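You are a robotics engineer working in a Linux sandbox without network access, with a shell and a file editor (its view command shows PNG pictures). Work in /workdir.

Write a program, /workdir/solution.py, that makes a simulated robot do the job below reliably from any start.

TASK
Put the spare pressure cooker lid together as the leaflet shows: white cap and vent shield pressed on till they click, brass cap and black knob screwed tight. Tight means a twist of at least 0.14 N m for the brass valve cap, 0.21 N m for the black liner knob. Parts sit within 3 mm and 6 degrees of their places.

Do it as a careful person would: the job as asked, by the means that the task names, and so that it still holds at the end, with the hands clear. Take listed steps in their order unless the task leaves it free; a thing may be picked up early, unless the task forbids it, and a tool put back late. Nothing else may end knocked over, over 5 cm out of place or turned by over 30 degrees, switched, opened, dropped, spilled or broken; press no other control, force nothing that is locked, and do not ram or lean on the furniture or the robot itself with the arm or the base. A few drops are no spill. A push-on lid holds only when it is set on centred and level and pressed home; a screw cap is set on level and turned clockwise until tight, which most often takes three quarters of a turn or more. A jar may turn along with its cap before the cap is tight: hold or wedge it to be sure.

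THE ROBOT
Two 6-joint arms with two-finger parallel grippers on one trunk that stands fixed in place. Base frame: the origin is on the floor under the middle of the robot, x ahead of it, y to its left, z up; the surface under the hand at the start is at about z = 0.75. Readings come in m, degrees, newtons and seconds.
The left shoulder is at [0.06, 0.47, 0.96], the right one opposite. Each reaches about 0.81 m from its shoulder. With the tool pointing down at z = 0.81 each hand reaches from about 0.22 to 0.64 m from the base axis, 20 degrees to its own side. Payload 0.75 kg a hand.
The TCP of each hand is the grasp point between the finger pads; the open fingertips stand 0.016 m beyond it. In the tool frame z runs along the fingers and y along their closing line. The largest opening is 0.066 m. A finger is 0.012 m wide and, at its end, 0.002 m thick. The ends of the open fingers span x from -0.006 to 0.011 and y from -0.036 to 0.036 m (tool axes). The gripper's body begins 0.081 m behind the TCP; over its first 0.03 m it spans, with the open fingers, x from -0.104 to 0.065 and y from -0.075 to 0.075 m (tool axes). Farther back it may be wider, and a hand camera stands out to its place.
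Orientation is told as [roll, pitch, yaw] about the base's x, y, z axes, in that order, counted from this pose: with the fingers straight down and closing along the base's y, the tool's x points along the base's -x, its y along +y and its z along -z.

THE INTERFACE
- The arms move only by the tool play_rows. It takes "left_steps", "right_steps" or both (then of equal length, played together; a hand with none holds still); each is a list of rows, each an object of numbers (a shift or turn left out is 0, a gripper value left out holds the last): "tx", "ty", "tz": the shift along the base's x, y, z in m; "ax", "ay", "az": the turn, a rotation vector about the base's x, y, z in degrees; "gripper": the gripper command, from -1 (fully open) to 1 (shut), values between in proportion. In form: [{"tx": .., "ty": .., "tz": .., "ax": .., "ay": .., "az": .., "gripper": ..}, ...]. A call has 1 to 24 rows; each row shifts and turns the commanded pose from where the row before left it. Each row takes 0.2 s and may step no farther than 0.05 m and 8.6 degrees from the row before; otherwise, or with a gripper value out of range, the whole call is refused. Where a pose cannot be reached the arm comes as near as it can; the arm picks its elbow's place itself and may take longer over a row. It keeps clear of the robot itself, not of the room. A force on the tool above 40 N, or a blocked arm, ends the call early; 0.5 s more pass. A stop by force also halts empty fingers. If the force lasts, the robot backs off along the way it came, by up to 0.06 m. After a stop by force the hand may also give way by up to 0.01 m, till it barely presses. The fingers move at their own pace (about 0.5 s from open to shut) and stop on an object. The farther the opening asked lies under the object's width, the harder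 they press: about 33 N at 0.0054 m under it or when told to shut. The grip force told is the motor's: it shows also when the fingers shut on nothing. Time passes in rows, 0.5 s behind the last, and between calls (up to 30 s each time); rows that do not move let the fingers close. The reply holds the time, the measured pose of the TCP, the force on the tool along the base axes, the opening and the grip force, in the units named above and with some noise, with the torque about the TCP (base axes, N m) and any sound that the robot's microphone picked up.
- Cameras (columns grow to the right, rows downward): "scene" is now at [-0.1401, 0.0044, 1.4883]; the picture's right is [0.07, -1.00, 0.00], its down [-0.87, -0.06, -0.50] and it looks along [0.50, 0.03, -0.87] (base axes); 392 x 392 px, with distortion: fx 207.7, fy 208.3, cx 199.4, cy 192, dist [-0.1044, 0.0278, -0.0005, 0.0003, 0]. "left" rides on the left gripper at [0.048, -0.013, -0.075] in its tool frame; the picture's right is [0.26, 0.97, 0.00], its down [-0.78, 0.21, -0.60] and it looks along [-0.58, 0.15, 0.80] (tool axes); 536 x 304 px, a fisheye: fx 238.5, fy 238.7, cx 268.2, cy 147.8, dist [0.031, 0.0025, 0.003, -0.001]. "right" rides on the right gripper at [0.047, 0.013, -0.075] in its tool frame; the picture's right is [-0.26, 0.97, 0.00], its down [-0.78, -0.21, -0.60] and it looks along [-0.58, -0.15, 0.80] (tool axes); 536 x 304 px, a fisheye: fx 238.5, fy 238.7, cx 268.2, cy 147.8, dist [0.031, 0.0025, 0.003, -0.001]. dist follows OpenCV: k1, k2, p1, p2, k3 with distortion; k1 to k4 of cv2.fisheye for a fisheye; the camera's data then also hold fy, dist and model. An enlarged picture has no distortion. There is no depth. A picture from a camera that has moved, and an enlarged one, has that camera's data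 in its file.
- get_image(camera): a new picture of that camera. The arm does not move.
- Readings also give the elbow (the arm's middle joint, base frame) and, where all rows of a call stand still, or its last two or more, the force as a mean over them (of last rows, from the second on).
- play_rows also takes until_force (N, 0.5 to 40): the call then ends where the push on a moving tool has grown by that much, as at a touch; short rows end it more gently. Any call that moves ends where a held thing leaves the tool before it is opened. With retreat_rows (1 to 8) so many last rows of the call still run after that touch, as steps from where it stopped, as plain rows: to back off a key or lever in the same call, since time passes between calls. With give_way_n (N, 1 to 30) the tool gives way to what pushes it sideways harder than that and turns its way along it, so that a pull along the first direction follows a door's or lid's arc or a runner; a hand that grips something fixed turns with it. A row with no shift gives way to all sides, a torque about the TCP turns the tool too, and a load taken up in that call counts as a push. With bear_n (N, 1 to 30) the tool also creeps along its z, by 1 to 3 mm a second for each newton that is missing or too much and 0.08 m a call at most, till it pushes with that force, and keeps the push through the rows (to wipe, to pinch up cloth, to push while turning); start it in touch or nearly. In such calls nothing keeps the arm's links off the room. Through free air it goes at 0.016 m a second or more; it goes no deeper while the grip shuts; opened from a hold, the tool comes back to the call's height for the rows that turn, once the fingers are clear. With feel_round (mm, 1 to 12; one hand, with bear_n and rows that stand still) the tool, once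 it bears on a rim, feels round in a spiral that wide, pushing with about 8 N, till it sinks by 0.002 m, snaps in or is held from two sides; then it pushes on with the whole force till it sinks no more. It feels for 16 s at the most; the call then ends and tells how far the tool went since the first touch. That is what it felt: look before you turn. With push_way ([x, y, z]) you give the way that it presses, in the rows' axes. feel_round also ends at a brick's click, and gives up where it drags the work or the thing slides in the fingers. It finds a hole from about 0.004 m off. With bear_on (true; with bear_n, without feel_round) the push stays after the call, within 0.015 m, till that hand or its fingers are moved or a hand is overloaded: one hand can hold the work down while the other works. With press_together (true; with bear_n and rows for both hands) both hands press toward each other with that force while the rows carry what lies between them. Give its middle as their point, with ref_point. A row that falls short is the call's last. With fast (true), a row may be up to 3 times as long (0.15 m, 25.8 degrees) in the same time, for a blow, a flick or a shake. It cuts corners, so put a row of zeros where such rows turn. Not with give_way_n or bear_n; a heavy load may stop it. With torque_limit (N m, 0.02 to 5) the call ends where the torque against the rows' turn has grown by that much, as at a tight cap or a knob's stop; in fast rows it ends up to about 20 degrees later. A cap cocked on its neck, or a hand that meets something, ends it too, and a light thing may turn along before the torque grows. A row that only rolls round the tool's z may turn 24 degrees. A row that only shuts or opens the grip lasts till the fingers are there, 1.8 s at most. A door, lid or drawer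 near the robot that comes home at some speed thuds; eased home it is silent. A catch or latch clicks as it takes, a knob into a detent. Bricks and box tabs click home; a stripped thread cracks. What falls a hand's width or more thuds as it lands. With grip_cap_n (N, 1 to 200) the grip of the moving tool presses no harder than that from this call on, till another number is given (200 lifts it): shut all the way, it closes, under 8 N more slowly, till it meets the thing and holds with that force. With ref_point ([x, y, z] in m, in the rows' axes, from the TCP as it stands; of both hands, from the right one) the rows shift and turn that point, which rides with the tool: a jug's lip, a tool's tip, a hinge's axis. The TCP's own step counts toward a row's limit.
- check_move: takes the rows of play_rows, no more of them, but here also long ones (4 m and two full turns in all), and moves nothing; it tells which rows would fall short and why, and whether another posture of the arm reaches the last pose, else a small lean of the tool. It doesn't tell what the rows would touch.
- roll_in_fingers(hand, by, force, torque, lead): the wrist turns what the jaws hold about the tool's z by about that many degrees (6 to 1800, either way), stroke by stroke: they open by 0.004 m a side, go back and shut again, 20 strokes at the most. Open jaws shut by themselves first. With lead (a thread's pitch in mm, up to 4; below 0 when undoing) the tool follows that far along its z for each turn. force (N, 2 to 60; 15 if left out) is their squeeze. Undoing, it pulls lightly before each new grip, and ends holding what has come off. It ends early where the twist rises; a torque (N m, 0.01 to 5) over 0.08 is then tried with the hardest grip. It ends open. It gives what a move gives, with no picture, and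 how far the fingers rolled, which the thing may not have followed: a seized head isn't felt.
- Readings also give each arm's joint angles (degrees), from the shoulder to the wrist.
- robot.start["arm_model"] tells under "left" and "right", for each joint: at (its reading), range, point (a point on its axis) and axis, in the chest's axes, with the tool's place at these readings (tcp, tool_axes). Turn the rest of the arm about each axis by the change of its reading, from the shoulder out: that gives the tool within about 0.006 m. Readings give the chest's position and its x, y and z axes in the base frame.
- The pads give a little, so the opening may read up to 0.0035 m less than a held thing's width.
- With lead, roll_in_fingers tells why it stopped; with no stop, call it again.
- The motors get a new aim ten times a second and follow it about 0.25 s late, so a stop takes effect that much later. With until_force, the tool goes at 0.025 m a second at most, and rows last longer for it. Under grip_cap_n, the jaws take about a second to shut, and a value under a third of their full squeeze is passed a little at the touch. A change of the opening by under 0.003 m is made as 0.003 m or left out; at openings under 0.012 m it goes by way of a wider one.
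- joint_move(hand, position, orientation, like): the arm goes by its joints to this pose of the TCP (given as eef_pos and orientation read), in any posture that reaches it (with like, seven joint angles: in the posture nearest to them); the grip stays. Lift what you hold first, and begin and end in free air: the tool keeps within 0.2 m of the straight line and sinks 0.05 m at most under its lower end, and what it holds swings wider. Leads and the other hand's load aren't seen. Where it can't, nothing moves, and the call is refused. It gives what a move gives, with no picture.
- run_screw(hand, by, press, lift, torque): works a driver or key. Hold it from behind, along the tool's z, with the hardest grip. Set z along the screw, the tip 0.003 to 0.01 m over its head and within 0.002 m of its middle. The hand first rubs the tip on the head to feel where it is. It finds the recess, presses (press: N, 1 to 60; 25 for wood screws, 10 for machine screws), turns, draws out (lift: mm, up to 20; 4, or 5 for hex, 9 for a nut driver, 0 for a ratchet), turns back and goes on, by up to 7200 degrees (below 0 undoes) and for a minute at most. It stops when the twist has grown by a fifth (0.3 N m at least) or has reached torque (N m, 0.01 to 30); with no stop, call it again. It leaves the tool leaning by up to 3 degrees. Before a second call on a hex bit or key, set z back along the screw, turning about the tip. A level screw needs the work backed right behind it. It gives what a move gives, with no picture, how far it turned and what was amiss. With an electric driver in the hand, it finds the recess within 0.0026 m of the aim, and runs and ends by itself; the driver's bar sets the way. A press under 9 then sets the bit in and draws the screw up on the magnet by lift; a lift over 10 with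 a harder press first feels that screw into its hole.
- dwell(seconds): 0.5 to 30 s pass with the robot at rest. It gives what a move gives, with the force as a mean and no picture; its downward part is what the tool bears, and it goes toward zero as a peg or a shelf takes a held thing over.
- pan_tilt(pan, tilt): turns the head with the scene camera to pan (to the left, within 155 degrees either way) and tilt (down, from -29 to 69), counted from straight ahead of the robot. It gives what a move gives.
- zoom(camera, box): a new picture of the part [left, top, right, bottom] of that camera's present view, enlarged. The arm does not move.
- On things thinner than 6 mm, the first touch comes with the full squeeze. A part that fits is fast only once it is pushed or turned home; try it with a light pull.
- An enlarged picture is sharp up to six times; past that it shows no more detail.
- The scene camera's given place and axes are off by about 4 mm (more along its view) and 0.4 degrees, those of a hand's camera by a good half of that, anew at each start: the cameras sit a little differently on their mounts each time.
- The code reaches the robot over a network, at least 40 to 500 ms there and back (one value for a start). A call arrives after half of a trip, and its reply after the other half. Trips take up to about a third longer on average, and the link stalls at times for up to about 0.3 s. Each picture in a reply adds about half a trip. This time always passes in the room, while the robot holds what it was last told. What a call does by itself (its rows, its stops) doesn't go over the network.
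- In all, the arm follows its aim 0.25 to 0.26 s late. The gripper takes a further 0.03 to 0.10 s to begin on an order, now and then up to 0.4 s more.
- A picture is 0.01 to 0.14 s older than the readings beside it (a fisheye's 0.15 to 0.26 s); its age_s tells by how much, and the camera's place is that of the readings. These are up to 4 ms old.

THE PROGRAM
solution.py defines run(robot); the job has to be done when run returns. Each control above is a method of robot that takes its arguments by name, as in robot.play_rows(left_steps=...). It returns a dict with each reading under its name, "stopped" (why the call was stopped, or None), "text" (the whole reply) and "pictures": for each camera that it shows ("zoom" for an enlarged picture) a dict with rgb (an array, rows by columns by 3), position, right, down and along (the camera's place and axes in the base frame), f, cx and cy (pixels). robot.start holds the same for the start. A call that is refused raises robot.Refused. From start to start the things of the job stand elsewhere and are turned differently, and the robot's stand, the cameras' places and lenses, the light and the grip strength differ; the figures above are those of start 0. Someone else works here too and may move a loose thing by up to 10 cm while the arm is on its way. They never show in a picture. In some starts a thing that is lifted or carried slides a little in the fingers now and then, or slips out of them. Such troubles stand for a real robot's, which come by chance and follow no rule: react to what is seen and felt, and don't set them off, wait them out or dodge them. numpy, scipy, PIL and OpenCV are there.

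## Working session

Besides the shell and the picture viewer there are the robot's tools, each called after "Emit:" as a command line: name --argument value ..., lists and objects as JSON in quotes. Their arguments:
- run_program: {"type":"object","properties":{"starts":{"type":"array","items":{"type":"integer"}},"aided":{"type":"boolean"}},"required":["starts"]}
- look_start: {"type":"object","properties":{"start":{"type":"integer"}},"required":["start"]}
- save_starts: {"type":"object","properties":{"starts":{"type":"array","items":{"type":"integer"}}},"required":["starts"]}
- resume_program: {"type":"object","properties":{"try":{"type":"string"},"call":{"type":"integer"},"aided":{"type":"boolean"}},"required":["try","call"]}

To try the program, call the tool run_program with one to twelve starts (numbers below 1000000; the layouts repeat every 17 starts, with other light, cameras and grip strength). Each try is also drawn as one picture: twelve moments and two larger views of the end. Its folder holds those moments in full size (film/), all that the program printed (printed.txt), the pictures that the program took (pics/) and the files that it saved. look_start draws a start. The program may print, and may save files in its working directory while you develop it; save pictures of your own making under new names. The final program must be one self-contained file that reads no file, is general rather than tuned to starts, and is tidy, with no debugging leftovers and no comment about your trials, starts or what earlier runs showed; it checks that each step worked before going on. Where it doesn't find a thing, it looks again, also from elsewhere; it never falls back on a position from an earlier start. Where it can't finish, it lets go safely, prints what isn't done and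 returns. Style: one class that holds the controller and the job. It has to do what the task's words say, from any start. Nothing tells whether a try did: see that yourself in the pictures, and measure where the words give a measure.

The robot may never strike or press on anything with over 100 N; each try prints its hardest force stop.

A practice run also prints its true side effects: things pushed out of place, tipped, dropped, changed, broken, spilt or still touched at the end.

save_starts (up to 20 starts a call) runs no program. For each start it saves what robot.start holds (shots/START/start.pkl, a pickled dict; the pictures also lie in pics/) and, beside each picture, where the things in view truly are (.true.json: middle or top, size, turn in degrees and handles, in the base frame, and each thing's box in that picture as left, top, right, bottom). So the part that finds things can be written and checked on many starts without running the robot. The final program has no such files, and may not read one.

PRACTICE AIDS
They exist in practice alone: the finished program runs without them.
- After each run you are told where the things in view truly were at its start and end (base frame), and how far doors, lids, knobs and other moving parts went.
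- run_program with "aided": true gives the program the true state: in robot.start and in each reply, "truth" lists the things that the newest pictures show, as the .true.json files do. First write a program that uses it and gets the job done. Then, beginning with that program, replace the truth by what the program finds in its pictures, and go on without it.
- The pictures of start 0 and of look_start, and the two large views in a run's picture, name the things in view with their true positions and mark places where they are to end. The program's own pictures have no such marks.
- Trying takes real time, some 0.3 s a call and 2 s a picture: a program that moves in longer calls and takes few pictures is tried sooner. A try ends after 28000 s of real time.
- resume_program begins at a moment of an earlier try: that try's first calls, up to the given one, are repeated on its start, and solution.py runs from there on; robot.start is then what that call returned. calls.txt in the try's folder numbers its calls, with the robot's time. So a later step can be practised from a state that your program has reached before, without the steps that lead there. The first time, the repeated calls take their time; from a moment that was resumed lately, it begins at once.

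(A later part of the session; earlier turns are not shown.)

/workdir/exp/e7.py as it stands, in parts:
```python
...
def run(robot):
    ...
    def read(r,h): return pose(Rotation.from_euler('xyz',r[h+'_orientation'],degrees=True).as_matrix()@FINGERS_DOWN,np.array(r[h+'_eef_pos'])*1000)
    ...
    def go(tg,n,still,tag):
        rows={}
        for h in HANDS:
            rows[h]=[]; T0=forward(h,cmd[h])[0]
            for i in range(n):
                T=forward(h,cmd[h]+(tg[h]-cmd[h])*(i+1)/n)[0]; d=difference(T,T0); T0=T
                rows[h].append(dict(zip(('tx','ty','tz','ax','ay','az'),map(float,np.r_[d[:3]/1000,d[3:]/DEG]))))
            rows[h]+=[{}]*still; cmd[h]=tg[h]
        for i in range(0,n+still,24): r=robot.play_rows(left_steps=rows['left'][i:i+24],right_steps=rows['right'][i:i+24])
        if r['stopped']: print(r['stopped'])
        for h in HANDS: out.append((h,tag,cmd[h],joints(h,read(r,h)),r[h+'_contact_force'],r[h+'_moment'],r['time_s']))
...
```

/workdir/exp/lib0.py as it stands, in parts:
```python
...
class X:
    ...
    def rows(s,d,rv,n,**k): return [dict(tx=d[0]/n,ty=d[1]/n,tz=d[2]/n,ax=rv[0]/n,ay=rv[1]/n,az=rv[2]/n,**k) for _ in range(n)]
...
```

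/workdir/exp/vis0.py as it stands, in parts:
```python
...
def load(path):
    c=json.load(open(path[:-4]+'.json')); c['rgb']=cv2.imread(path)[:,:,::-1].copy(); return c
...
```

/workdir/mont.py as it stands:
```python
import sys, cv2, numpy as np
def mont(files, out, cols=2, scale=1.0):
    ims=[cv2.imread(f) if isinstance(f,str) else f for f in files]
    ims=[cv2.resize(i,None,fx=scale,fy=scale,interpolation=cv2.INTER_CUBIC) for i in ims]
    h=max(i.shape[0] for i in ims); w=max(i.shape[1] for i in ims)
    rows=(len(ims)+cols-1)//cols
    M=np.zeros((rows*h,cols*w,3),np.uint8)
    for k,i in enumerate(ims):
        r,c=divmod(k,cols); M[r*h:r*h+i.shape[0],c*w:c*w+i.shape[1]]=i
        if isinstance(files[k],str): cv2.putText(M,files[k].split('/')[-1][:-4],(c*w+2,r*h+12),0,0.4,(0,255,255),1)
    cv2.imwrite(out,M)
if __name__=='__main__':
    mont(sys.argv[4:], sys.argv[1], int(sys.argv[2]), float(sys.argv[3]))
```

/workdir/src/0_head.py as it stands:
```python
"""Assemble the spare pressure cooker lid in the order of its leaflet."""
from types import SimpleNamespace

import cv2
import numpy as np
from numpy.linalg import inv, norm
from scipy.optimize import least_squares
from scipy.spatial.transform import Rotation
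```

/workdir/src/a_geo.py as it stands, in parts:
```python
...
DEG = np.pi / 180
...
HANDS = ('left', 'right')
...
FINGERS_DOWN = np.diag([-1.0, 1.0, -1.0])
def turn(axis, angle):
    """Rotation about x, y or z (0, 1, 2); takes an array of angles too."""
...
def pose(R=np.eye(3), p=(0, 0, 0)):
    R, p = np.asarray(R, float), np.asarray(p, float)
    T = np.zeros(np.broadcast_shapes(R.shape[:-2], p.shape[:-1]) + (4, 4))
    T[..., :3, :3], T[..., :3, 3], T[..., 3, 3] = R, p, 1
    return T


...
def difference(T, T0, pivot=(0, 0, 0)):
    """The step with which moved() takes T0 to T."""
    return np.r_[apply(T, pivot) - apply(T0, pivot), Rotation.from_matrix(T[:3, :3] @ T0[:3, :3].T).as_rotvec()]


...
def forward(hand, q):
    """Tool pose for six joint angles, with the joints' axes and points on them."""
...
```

```bash
cd /workdir; cat > dev/plot.py <<'E'
import numpy as np, cv2
def plot(series,w=1500,h=160,title=''):
    im=np.full((h,w,3),255,np.uint8); al=np.concatenate([np.asarray(s,float) for s in series]); lo,hi=np.nanmin(al),np.nanmax(al)+1e-9
    for s,c in zip(series,[(0,0,255),(255,0,0),(0,140,0),(0,0,0),(200,0,200),(0,160,200)]):
        P=np.c_[np.linspace(5,w-5,len(s)),h-8-(np.asarray(s)-lo)/(hi-lo)*(h-20)].astype(int)
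        cv2.polylines(im,[P],False,c,1,cv2.LINE_AA)
        for p in P: cv2.circle(im,tuple(p),2,c,-1)
    cv2.putText(im,f'{title} {lo:.2f}..{hi:.2f}',(5,12),0,.45,(0,0,0),1); im[-1]=128
    return im
E
cat > tmp/k3.py <<'E'
exec(open('dev/plot.py').read())
import pickle,glob
O=pickle.load(open(sorted(glob.glob('runs/*/data.pkl'))[-1],'rb')); D=180/np.pi
ims=[]
for j in range(6):
    S=[]
    for h in ('left','right'):
        c=np.array([o[2][j] for o in O if o[0]==h])*D; q=np.array([o[3][j] for o in O if o[0]==h])*D
        S+=[q-q[0]]
    ims.append(plot([c-c[0]]+S,title='J%d'%(j+1)))
cv2.imwrite('tmp/a.png',np.vstack(ims))
E
python3 tmp/k3.py
```

```text
(no output)
```

View /workdir/tmp/a.png

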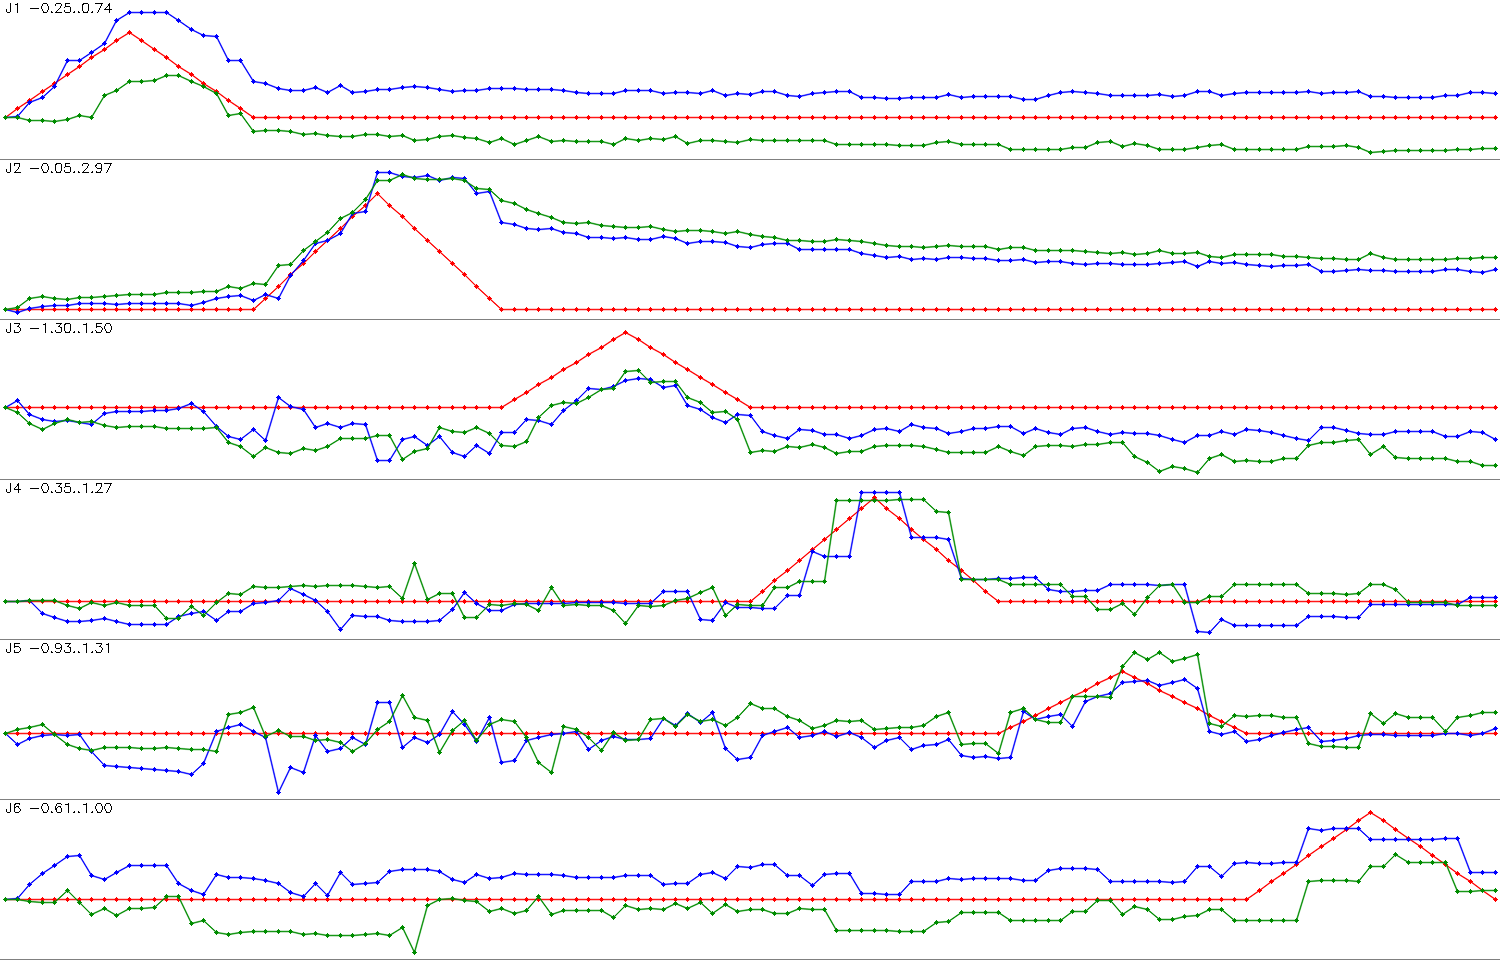

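```bash
cd /workdir; cat > tmp/k4.py <<'E'
exec(open('src/0_head.py').read()); exec(open('src/a_geo.py').read());exec(open('dev/plot.py').read())
import pickle,glob
O=pickle.load(open(sorted(glob.glob('runs/*/data.pkl'))[-1],'rb'))
S={}
for h in HANDS:
    o=[x for x in O if x[0]==h]; T0=forward(h,o[0][3])[0]; C0=forward(h,o[0][2])[0]; Rr=turn(2,o[0][2][0])
    f=lambda d:np.r_[d[:3]@Rr,d[3:]@Rr/DEG]*([1,1,1,1,1,1])
    S[h]=np.array([f(difference(forward(h,x[3])[0],T0)) for x in o]); S[h+'c']=np.array([f(difference(forward(h,x[2])[0],C0)) for x in o])
cv2.imwrite('tmp/a.png',np.vstack([plot([S['leftc'][:,j],S['left'][:,j],S['right'][:,j]],title='rad tan z rr rt rz'.split()[j]) for j in range(6)]))
E
python3 tmp/k4.py; sed -n 4,8p runs/011_start0/calls.txt | cut -c1-400
```

```text
4 9.6 s play_rows
5 10.7 s play_rows
6 11.7 s play_rows
7 12.6 s play_rows
8 13.6 s play_rows
```

View /workdir/tmp/a.png

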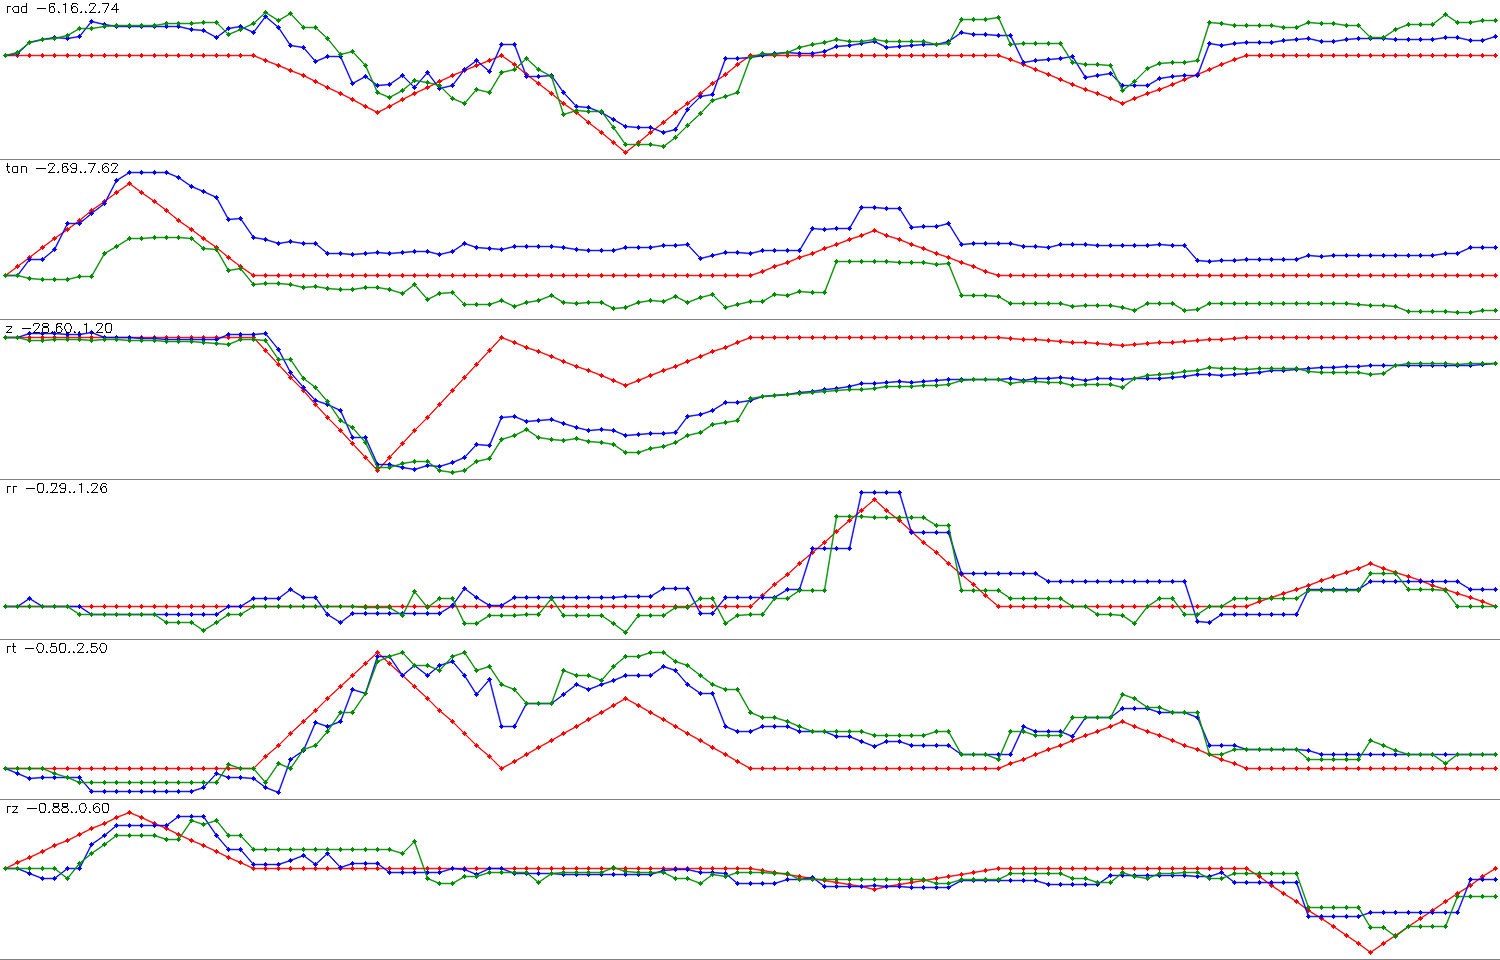

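```bash
cd /workdir; python3 - <<'E'
s=open('exp/e7.py').read()
s=s.replace("rows[h]+=[{}]*still; cmd[h]=tg[h]","""z=T[:3,2]*(1.5 if h=='left' else 5)
            rows[h]+=[dict(ax=z[0],ay=z[1],az=z[2]),dict(ax=-z[0],ay=-z[1],az=-z[2])]+[{}]*(still-1); cmd[h]=tg[h]""").replace("range(0,n+still,24)","range(0,n+still+1,24)")
open('exp/e8.py','w').write(s)
E
cat src/0_head.py src/a_geo.py exp/e8.py > solution.py
```

```text
(no output)
```

Emit:
run_program --starts '[0]' --aided true

```text
start 0: the program ran to its end; ended at 161 s after 123 calls; force stops 0; side effects: none; picture: runs/012_start0/film.png
truly, at the start (base frame, m): red float middle [0.37, 0.121, 0.762], turned -53.0 degrees; safety valve plunger middle [0.347, -0.219, 0.763], turned -154.0 degrees; blue sealing ring middle [0.603, 0.408, 0.772], turned 79.0 degrees; aluminum liner plate middle [0.648, -0.308, 0.771], turned -8.0 degrees; white float cap middle [0.395, 0.038, 0.769], turned 148.0 degrees; brass valve cap middle [0.456, -0.164, 0.776], turned 66.0 degrees; vent shield middle [0.347, -0.237, 0.762], turned 35.0 degrees; black liner knob middle [0.366, -0.382, 0.76], turned -46.0 degrees; spare cooker lid middle [0.538, 0.03, 0.797], turned -90.0 degrees; green prep board middle [0.563, 0.03, 0.762], turned -90.0 degrees
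truly, at the end (base frame, m): red float middle [0.37, 0.121, 0.762], turned -53.0 degrees; safety valve plunger middle [0.347, -0.219, 0.763], turned -154.0 degrees; blue sealing ring middle [0.603, 0.408, 0.772], turned 79.0 degrees; aluminum liner plate middle [0.648, -0.308, 0.771], turned -8.0 degrees; white float cap middle [0.395, 0.038, 0.769], turned 148.0 degrees; brass valve cap middle [0.456, -0.164, 0.776], turned 66.0 degrees; vent shield middle [0.347, -0.237, 0.762], turned 35.0 degrees; black liner knob middle [0.366, -0.382, 0.76], turned -46.0 degrees; cooker lid leaflet middle [0.838, 0.03, 0.883], turned -90.0 degrees; green prep board middle [0.563, 0.03, 0.762], turned -90.0 degrees; spare cooker lid middle [0.538, 0.03, 0.797], turned -90.0 degrees
head pan, tilt: [3.8, 60.2] 1.5 [ 0.24 -1.09  0.01 -0.1  -0.18  0.26]
head pan, tilt: [3.8, 60.2] 3.4 [-0.12 -1.24  0.13 -0.04 -0.32 -0.11]
```

```bash
cd /workdir; python3 tmp/k3.py
```

```text
(no output)
```

View /workdir/tmp/a.png

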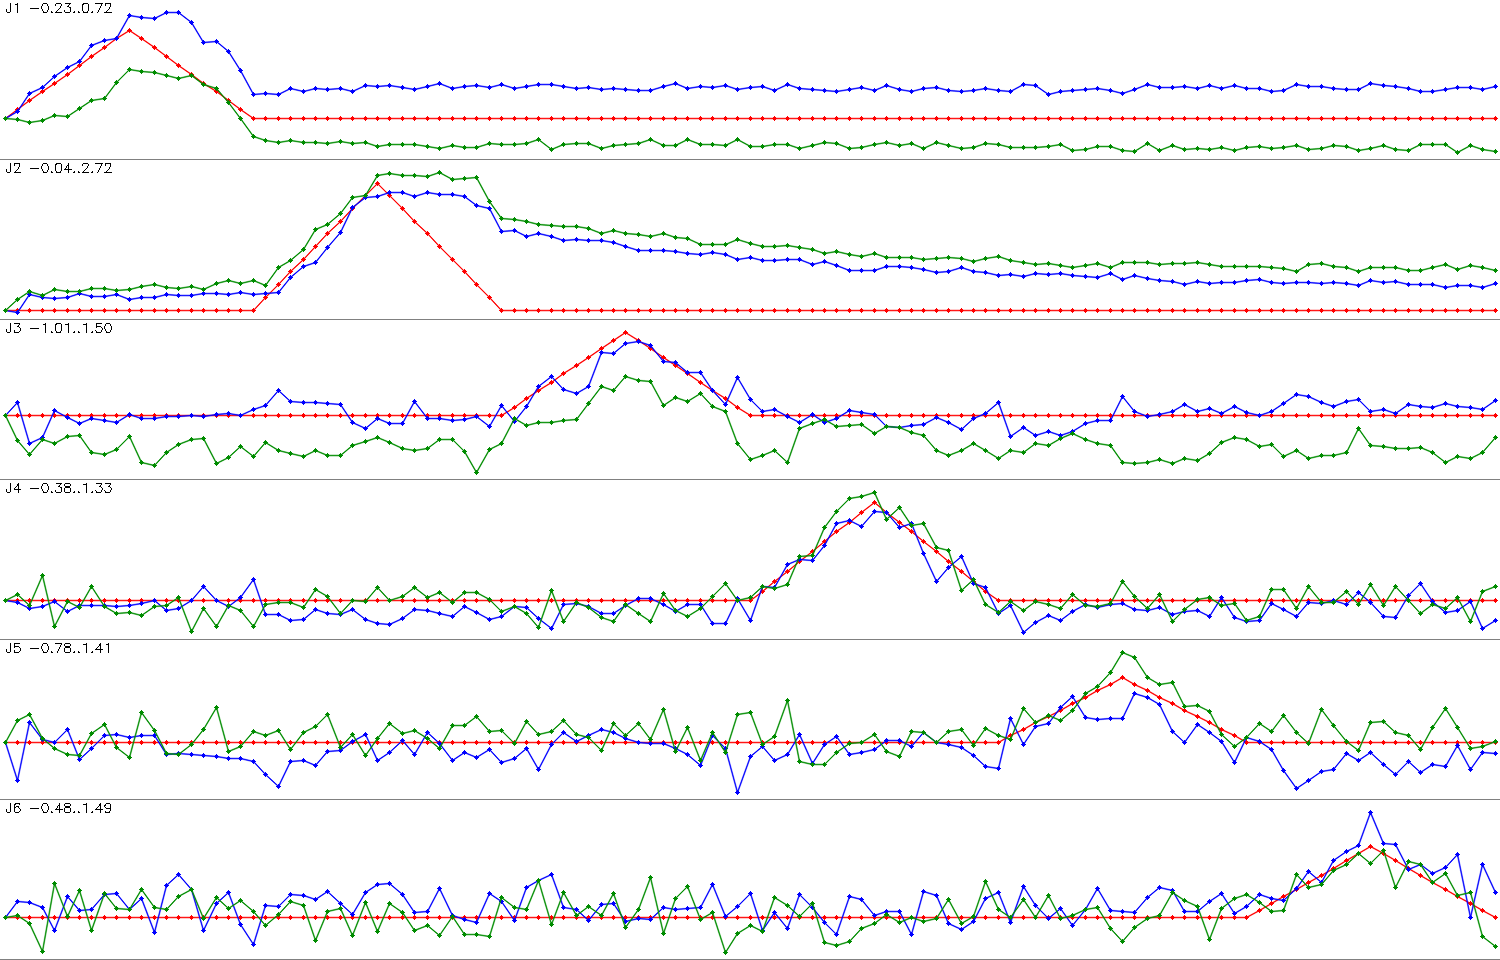

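```bash
cd /workdir; cat > tmp/k5.py <<'E'
exec(open('src/0_head.py').read()); exec(open('src/a_geo.py').read())
import pickle,glob
np.set_printoptions(precision=2,suppress=True,linewidth=170)
for d in ['runs/006_start0','runs/006_start2','runs/007_start9']:
  D=pickle.load(open(d+'/data.pkl','rb'))
  for h in HANDS:
    st={};A=[];B=[];C=[];E=[]
    for name,k,r,p in D:
        st.update(r)
        if k.get('camera')==h and name=='get_image' or (name=='zoom' and k['camera']==h and '007' in d):
            c=list(p.values())[0]; U,_,V=np.linalg.svd(np.array([c['right'],c['down'],c['along']])); Tc=pose((U@V).T,np.array(c['position'])*1000)
            Tr=pose(Rotation.from_euler('xyz',st[h+'_orientation'],degrees=True).as_matrix()@FINGERS_DOWN,np.array(st[h+'_eef_pos'])*1000)
            q=np.delete(st[h+'_joint angles'],2)*DEG*([-1,1,1,-1,1,-1] if h=='left' else [1,1,1,1,1,1])
            Tq=forward(h,q)[0]; A.append(inv(Tr)@Tc); B.append(inv(Tq)@Tc); C.append(inv(Tq)@Tr); E.append(norm(np.array(st[h+'_elbow'])*1000-forward(h,q)[2][2]))
    if not A: continue
    print(d,h,len(A),np.mean(E).round(2))
    for n,X in (('read-cam',A),('fk-cam',B),('fk-read',C)):
        dd=np.array([difference(x,X[0] if n!='fk-read' else np.eye(4)) for x in X]); dd[:,3:]/=DEG; print('  ',n,dd.std(0),dd.mean(0) if n=='fk-read' else '')
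E
python3 tmp/k5.py
```

```text
runs/006_start0 left 14 0.49
   read-cam [0.62 0.44 0.17 0.05 0.03 0.02] 
   fk-cam [0.64 0.41 0.26 0.06 0.05 0.04] 
   fk-read [0.43 0.19 0.33 0.04 0.05 0.04] [-0.14 -0.01  0.06 -0.   -0.04 -0.03]
runs/006_start0 right 14 0.48
   read-cam [0.28 0.22 0.15 0.06 0.06 0.03] 
   fk-cam [0.33 0.29 0.23 0.04 0.05 0.04] 
   fk-read [0.29 0.29 0.3  0.05 0.03 0.04] [-0.05 -0.    0.2  -0.01 -0.03  0.04]
runs/006_start2 left 14 0.55
   read-cam [0.49 0.32 0.2  0.05 0.03 0.03] 
   fk-cam [0.57 0.35 0.2  0.04 0.05 0.04] 
   fk-read [0.32 0.22 0.22 0.04 0.06 0.05] [-0.24  0.17 -0.02 -0.03 -0.07 -0.03]
runs/006_start2 right 14 0.54
   read-cam [0.38 0.17 0.22 0.02 0.05 0.03] 
   fk-cam [0.49 0.24 0.3  0.04 0.06 0.06] 
   fk-read [0.34 0.28 0.32 0.04 0.05 0.06] [ 0.01  0.01  0.14  0.   -0.04  0.05]
runs/007_start9 left 14 0.51
   read-cam [0.22 0.29 0.2  0.02 0.03 0.02] 
   fk-cam [0.33 0.41 0.3  0.02 0.06 0.02] 
   fk-read [0.33 0.23 0.27 0.02 0.07 0.02] [-0.13  0.1  -0.18  0.   -0.06 -0.04]
runs/007_start9 right 14 0.63
   read-cam [0.2  0.2  0.16 0.03 0.03 0.03] 
   fk-cam [0.23 0.36 0.17 0.02 0.04 0.04] 
   fk-read [0.2  0.28 0.19 0.04 0.05 0.06] [-0.03 -0.04 -0.02  0.   -0.04  0.04]
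```

```bash
cd /workdir; python3 tmp/k4.py
```

```text
(no output)
```

View /workdir/tmp/a.png

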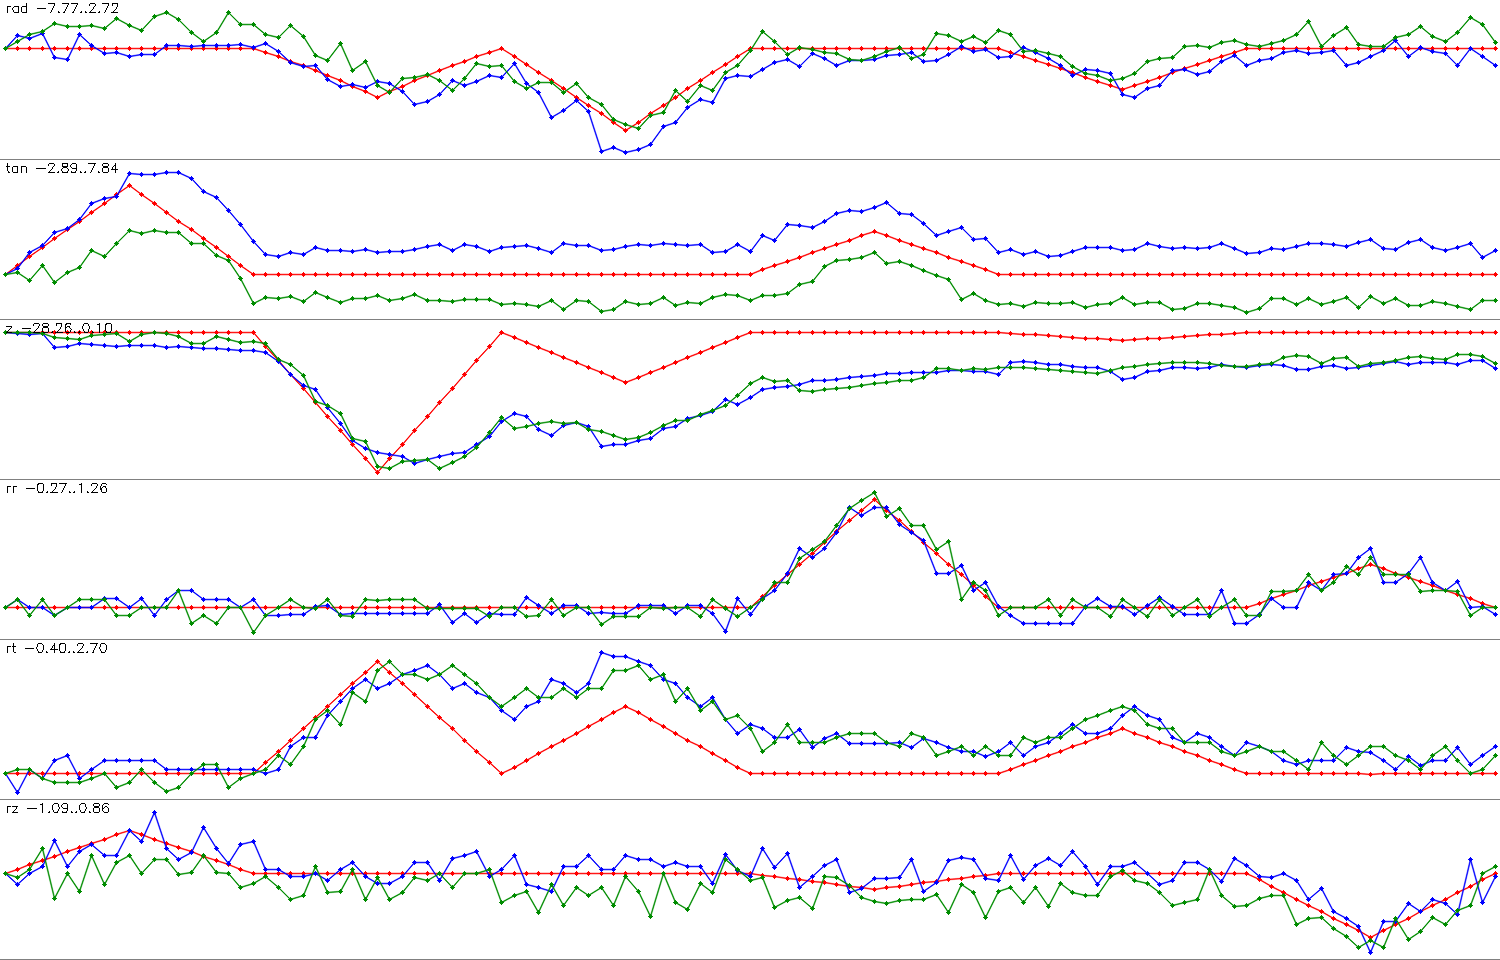

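```bash
cd /workdir; python3 - <<'E'
import glob,cv2,numpy as np
from mont import mont
def f(s,i): return sorted(glob.glob(f'runs/007_start{s}/pics/*_zoom.png'))[i]
L=[f(10,1),f(9,5),f(0,5),f(16,5),f(9,3),f(9,7),f(10,7),f(16,7),f(0,9),f(16,9),f(16,11),f(9,11)]
mont([(255*(cv2.imread(x)/255.)**0.7).astype(np.uint8) for x in L],'tmp/a.png',4,0.75)
E
```

```text
(no output)
```

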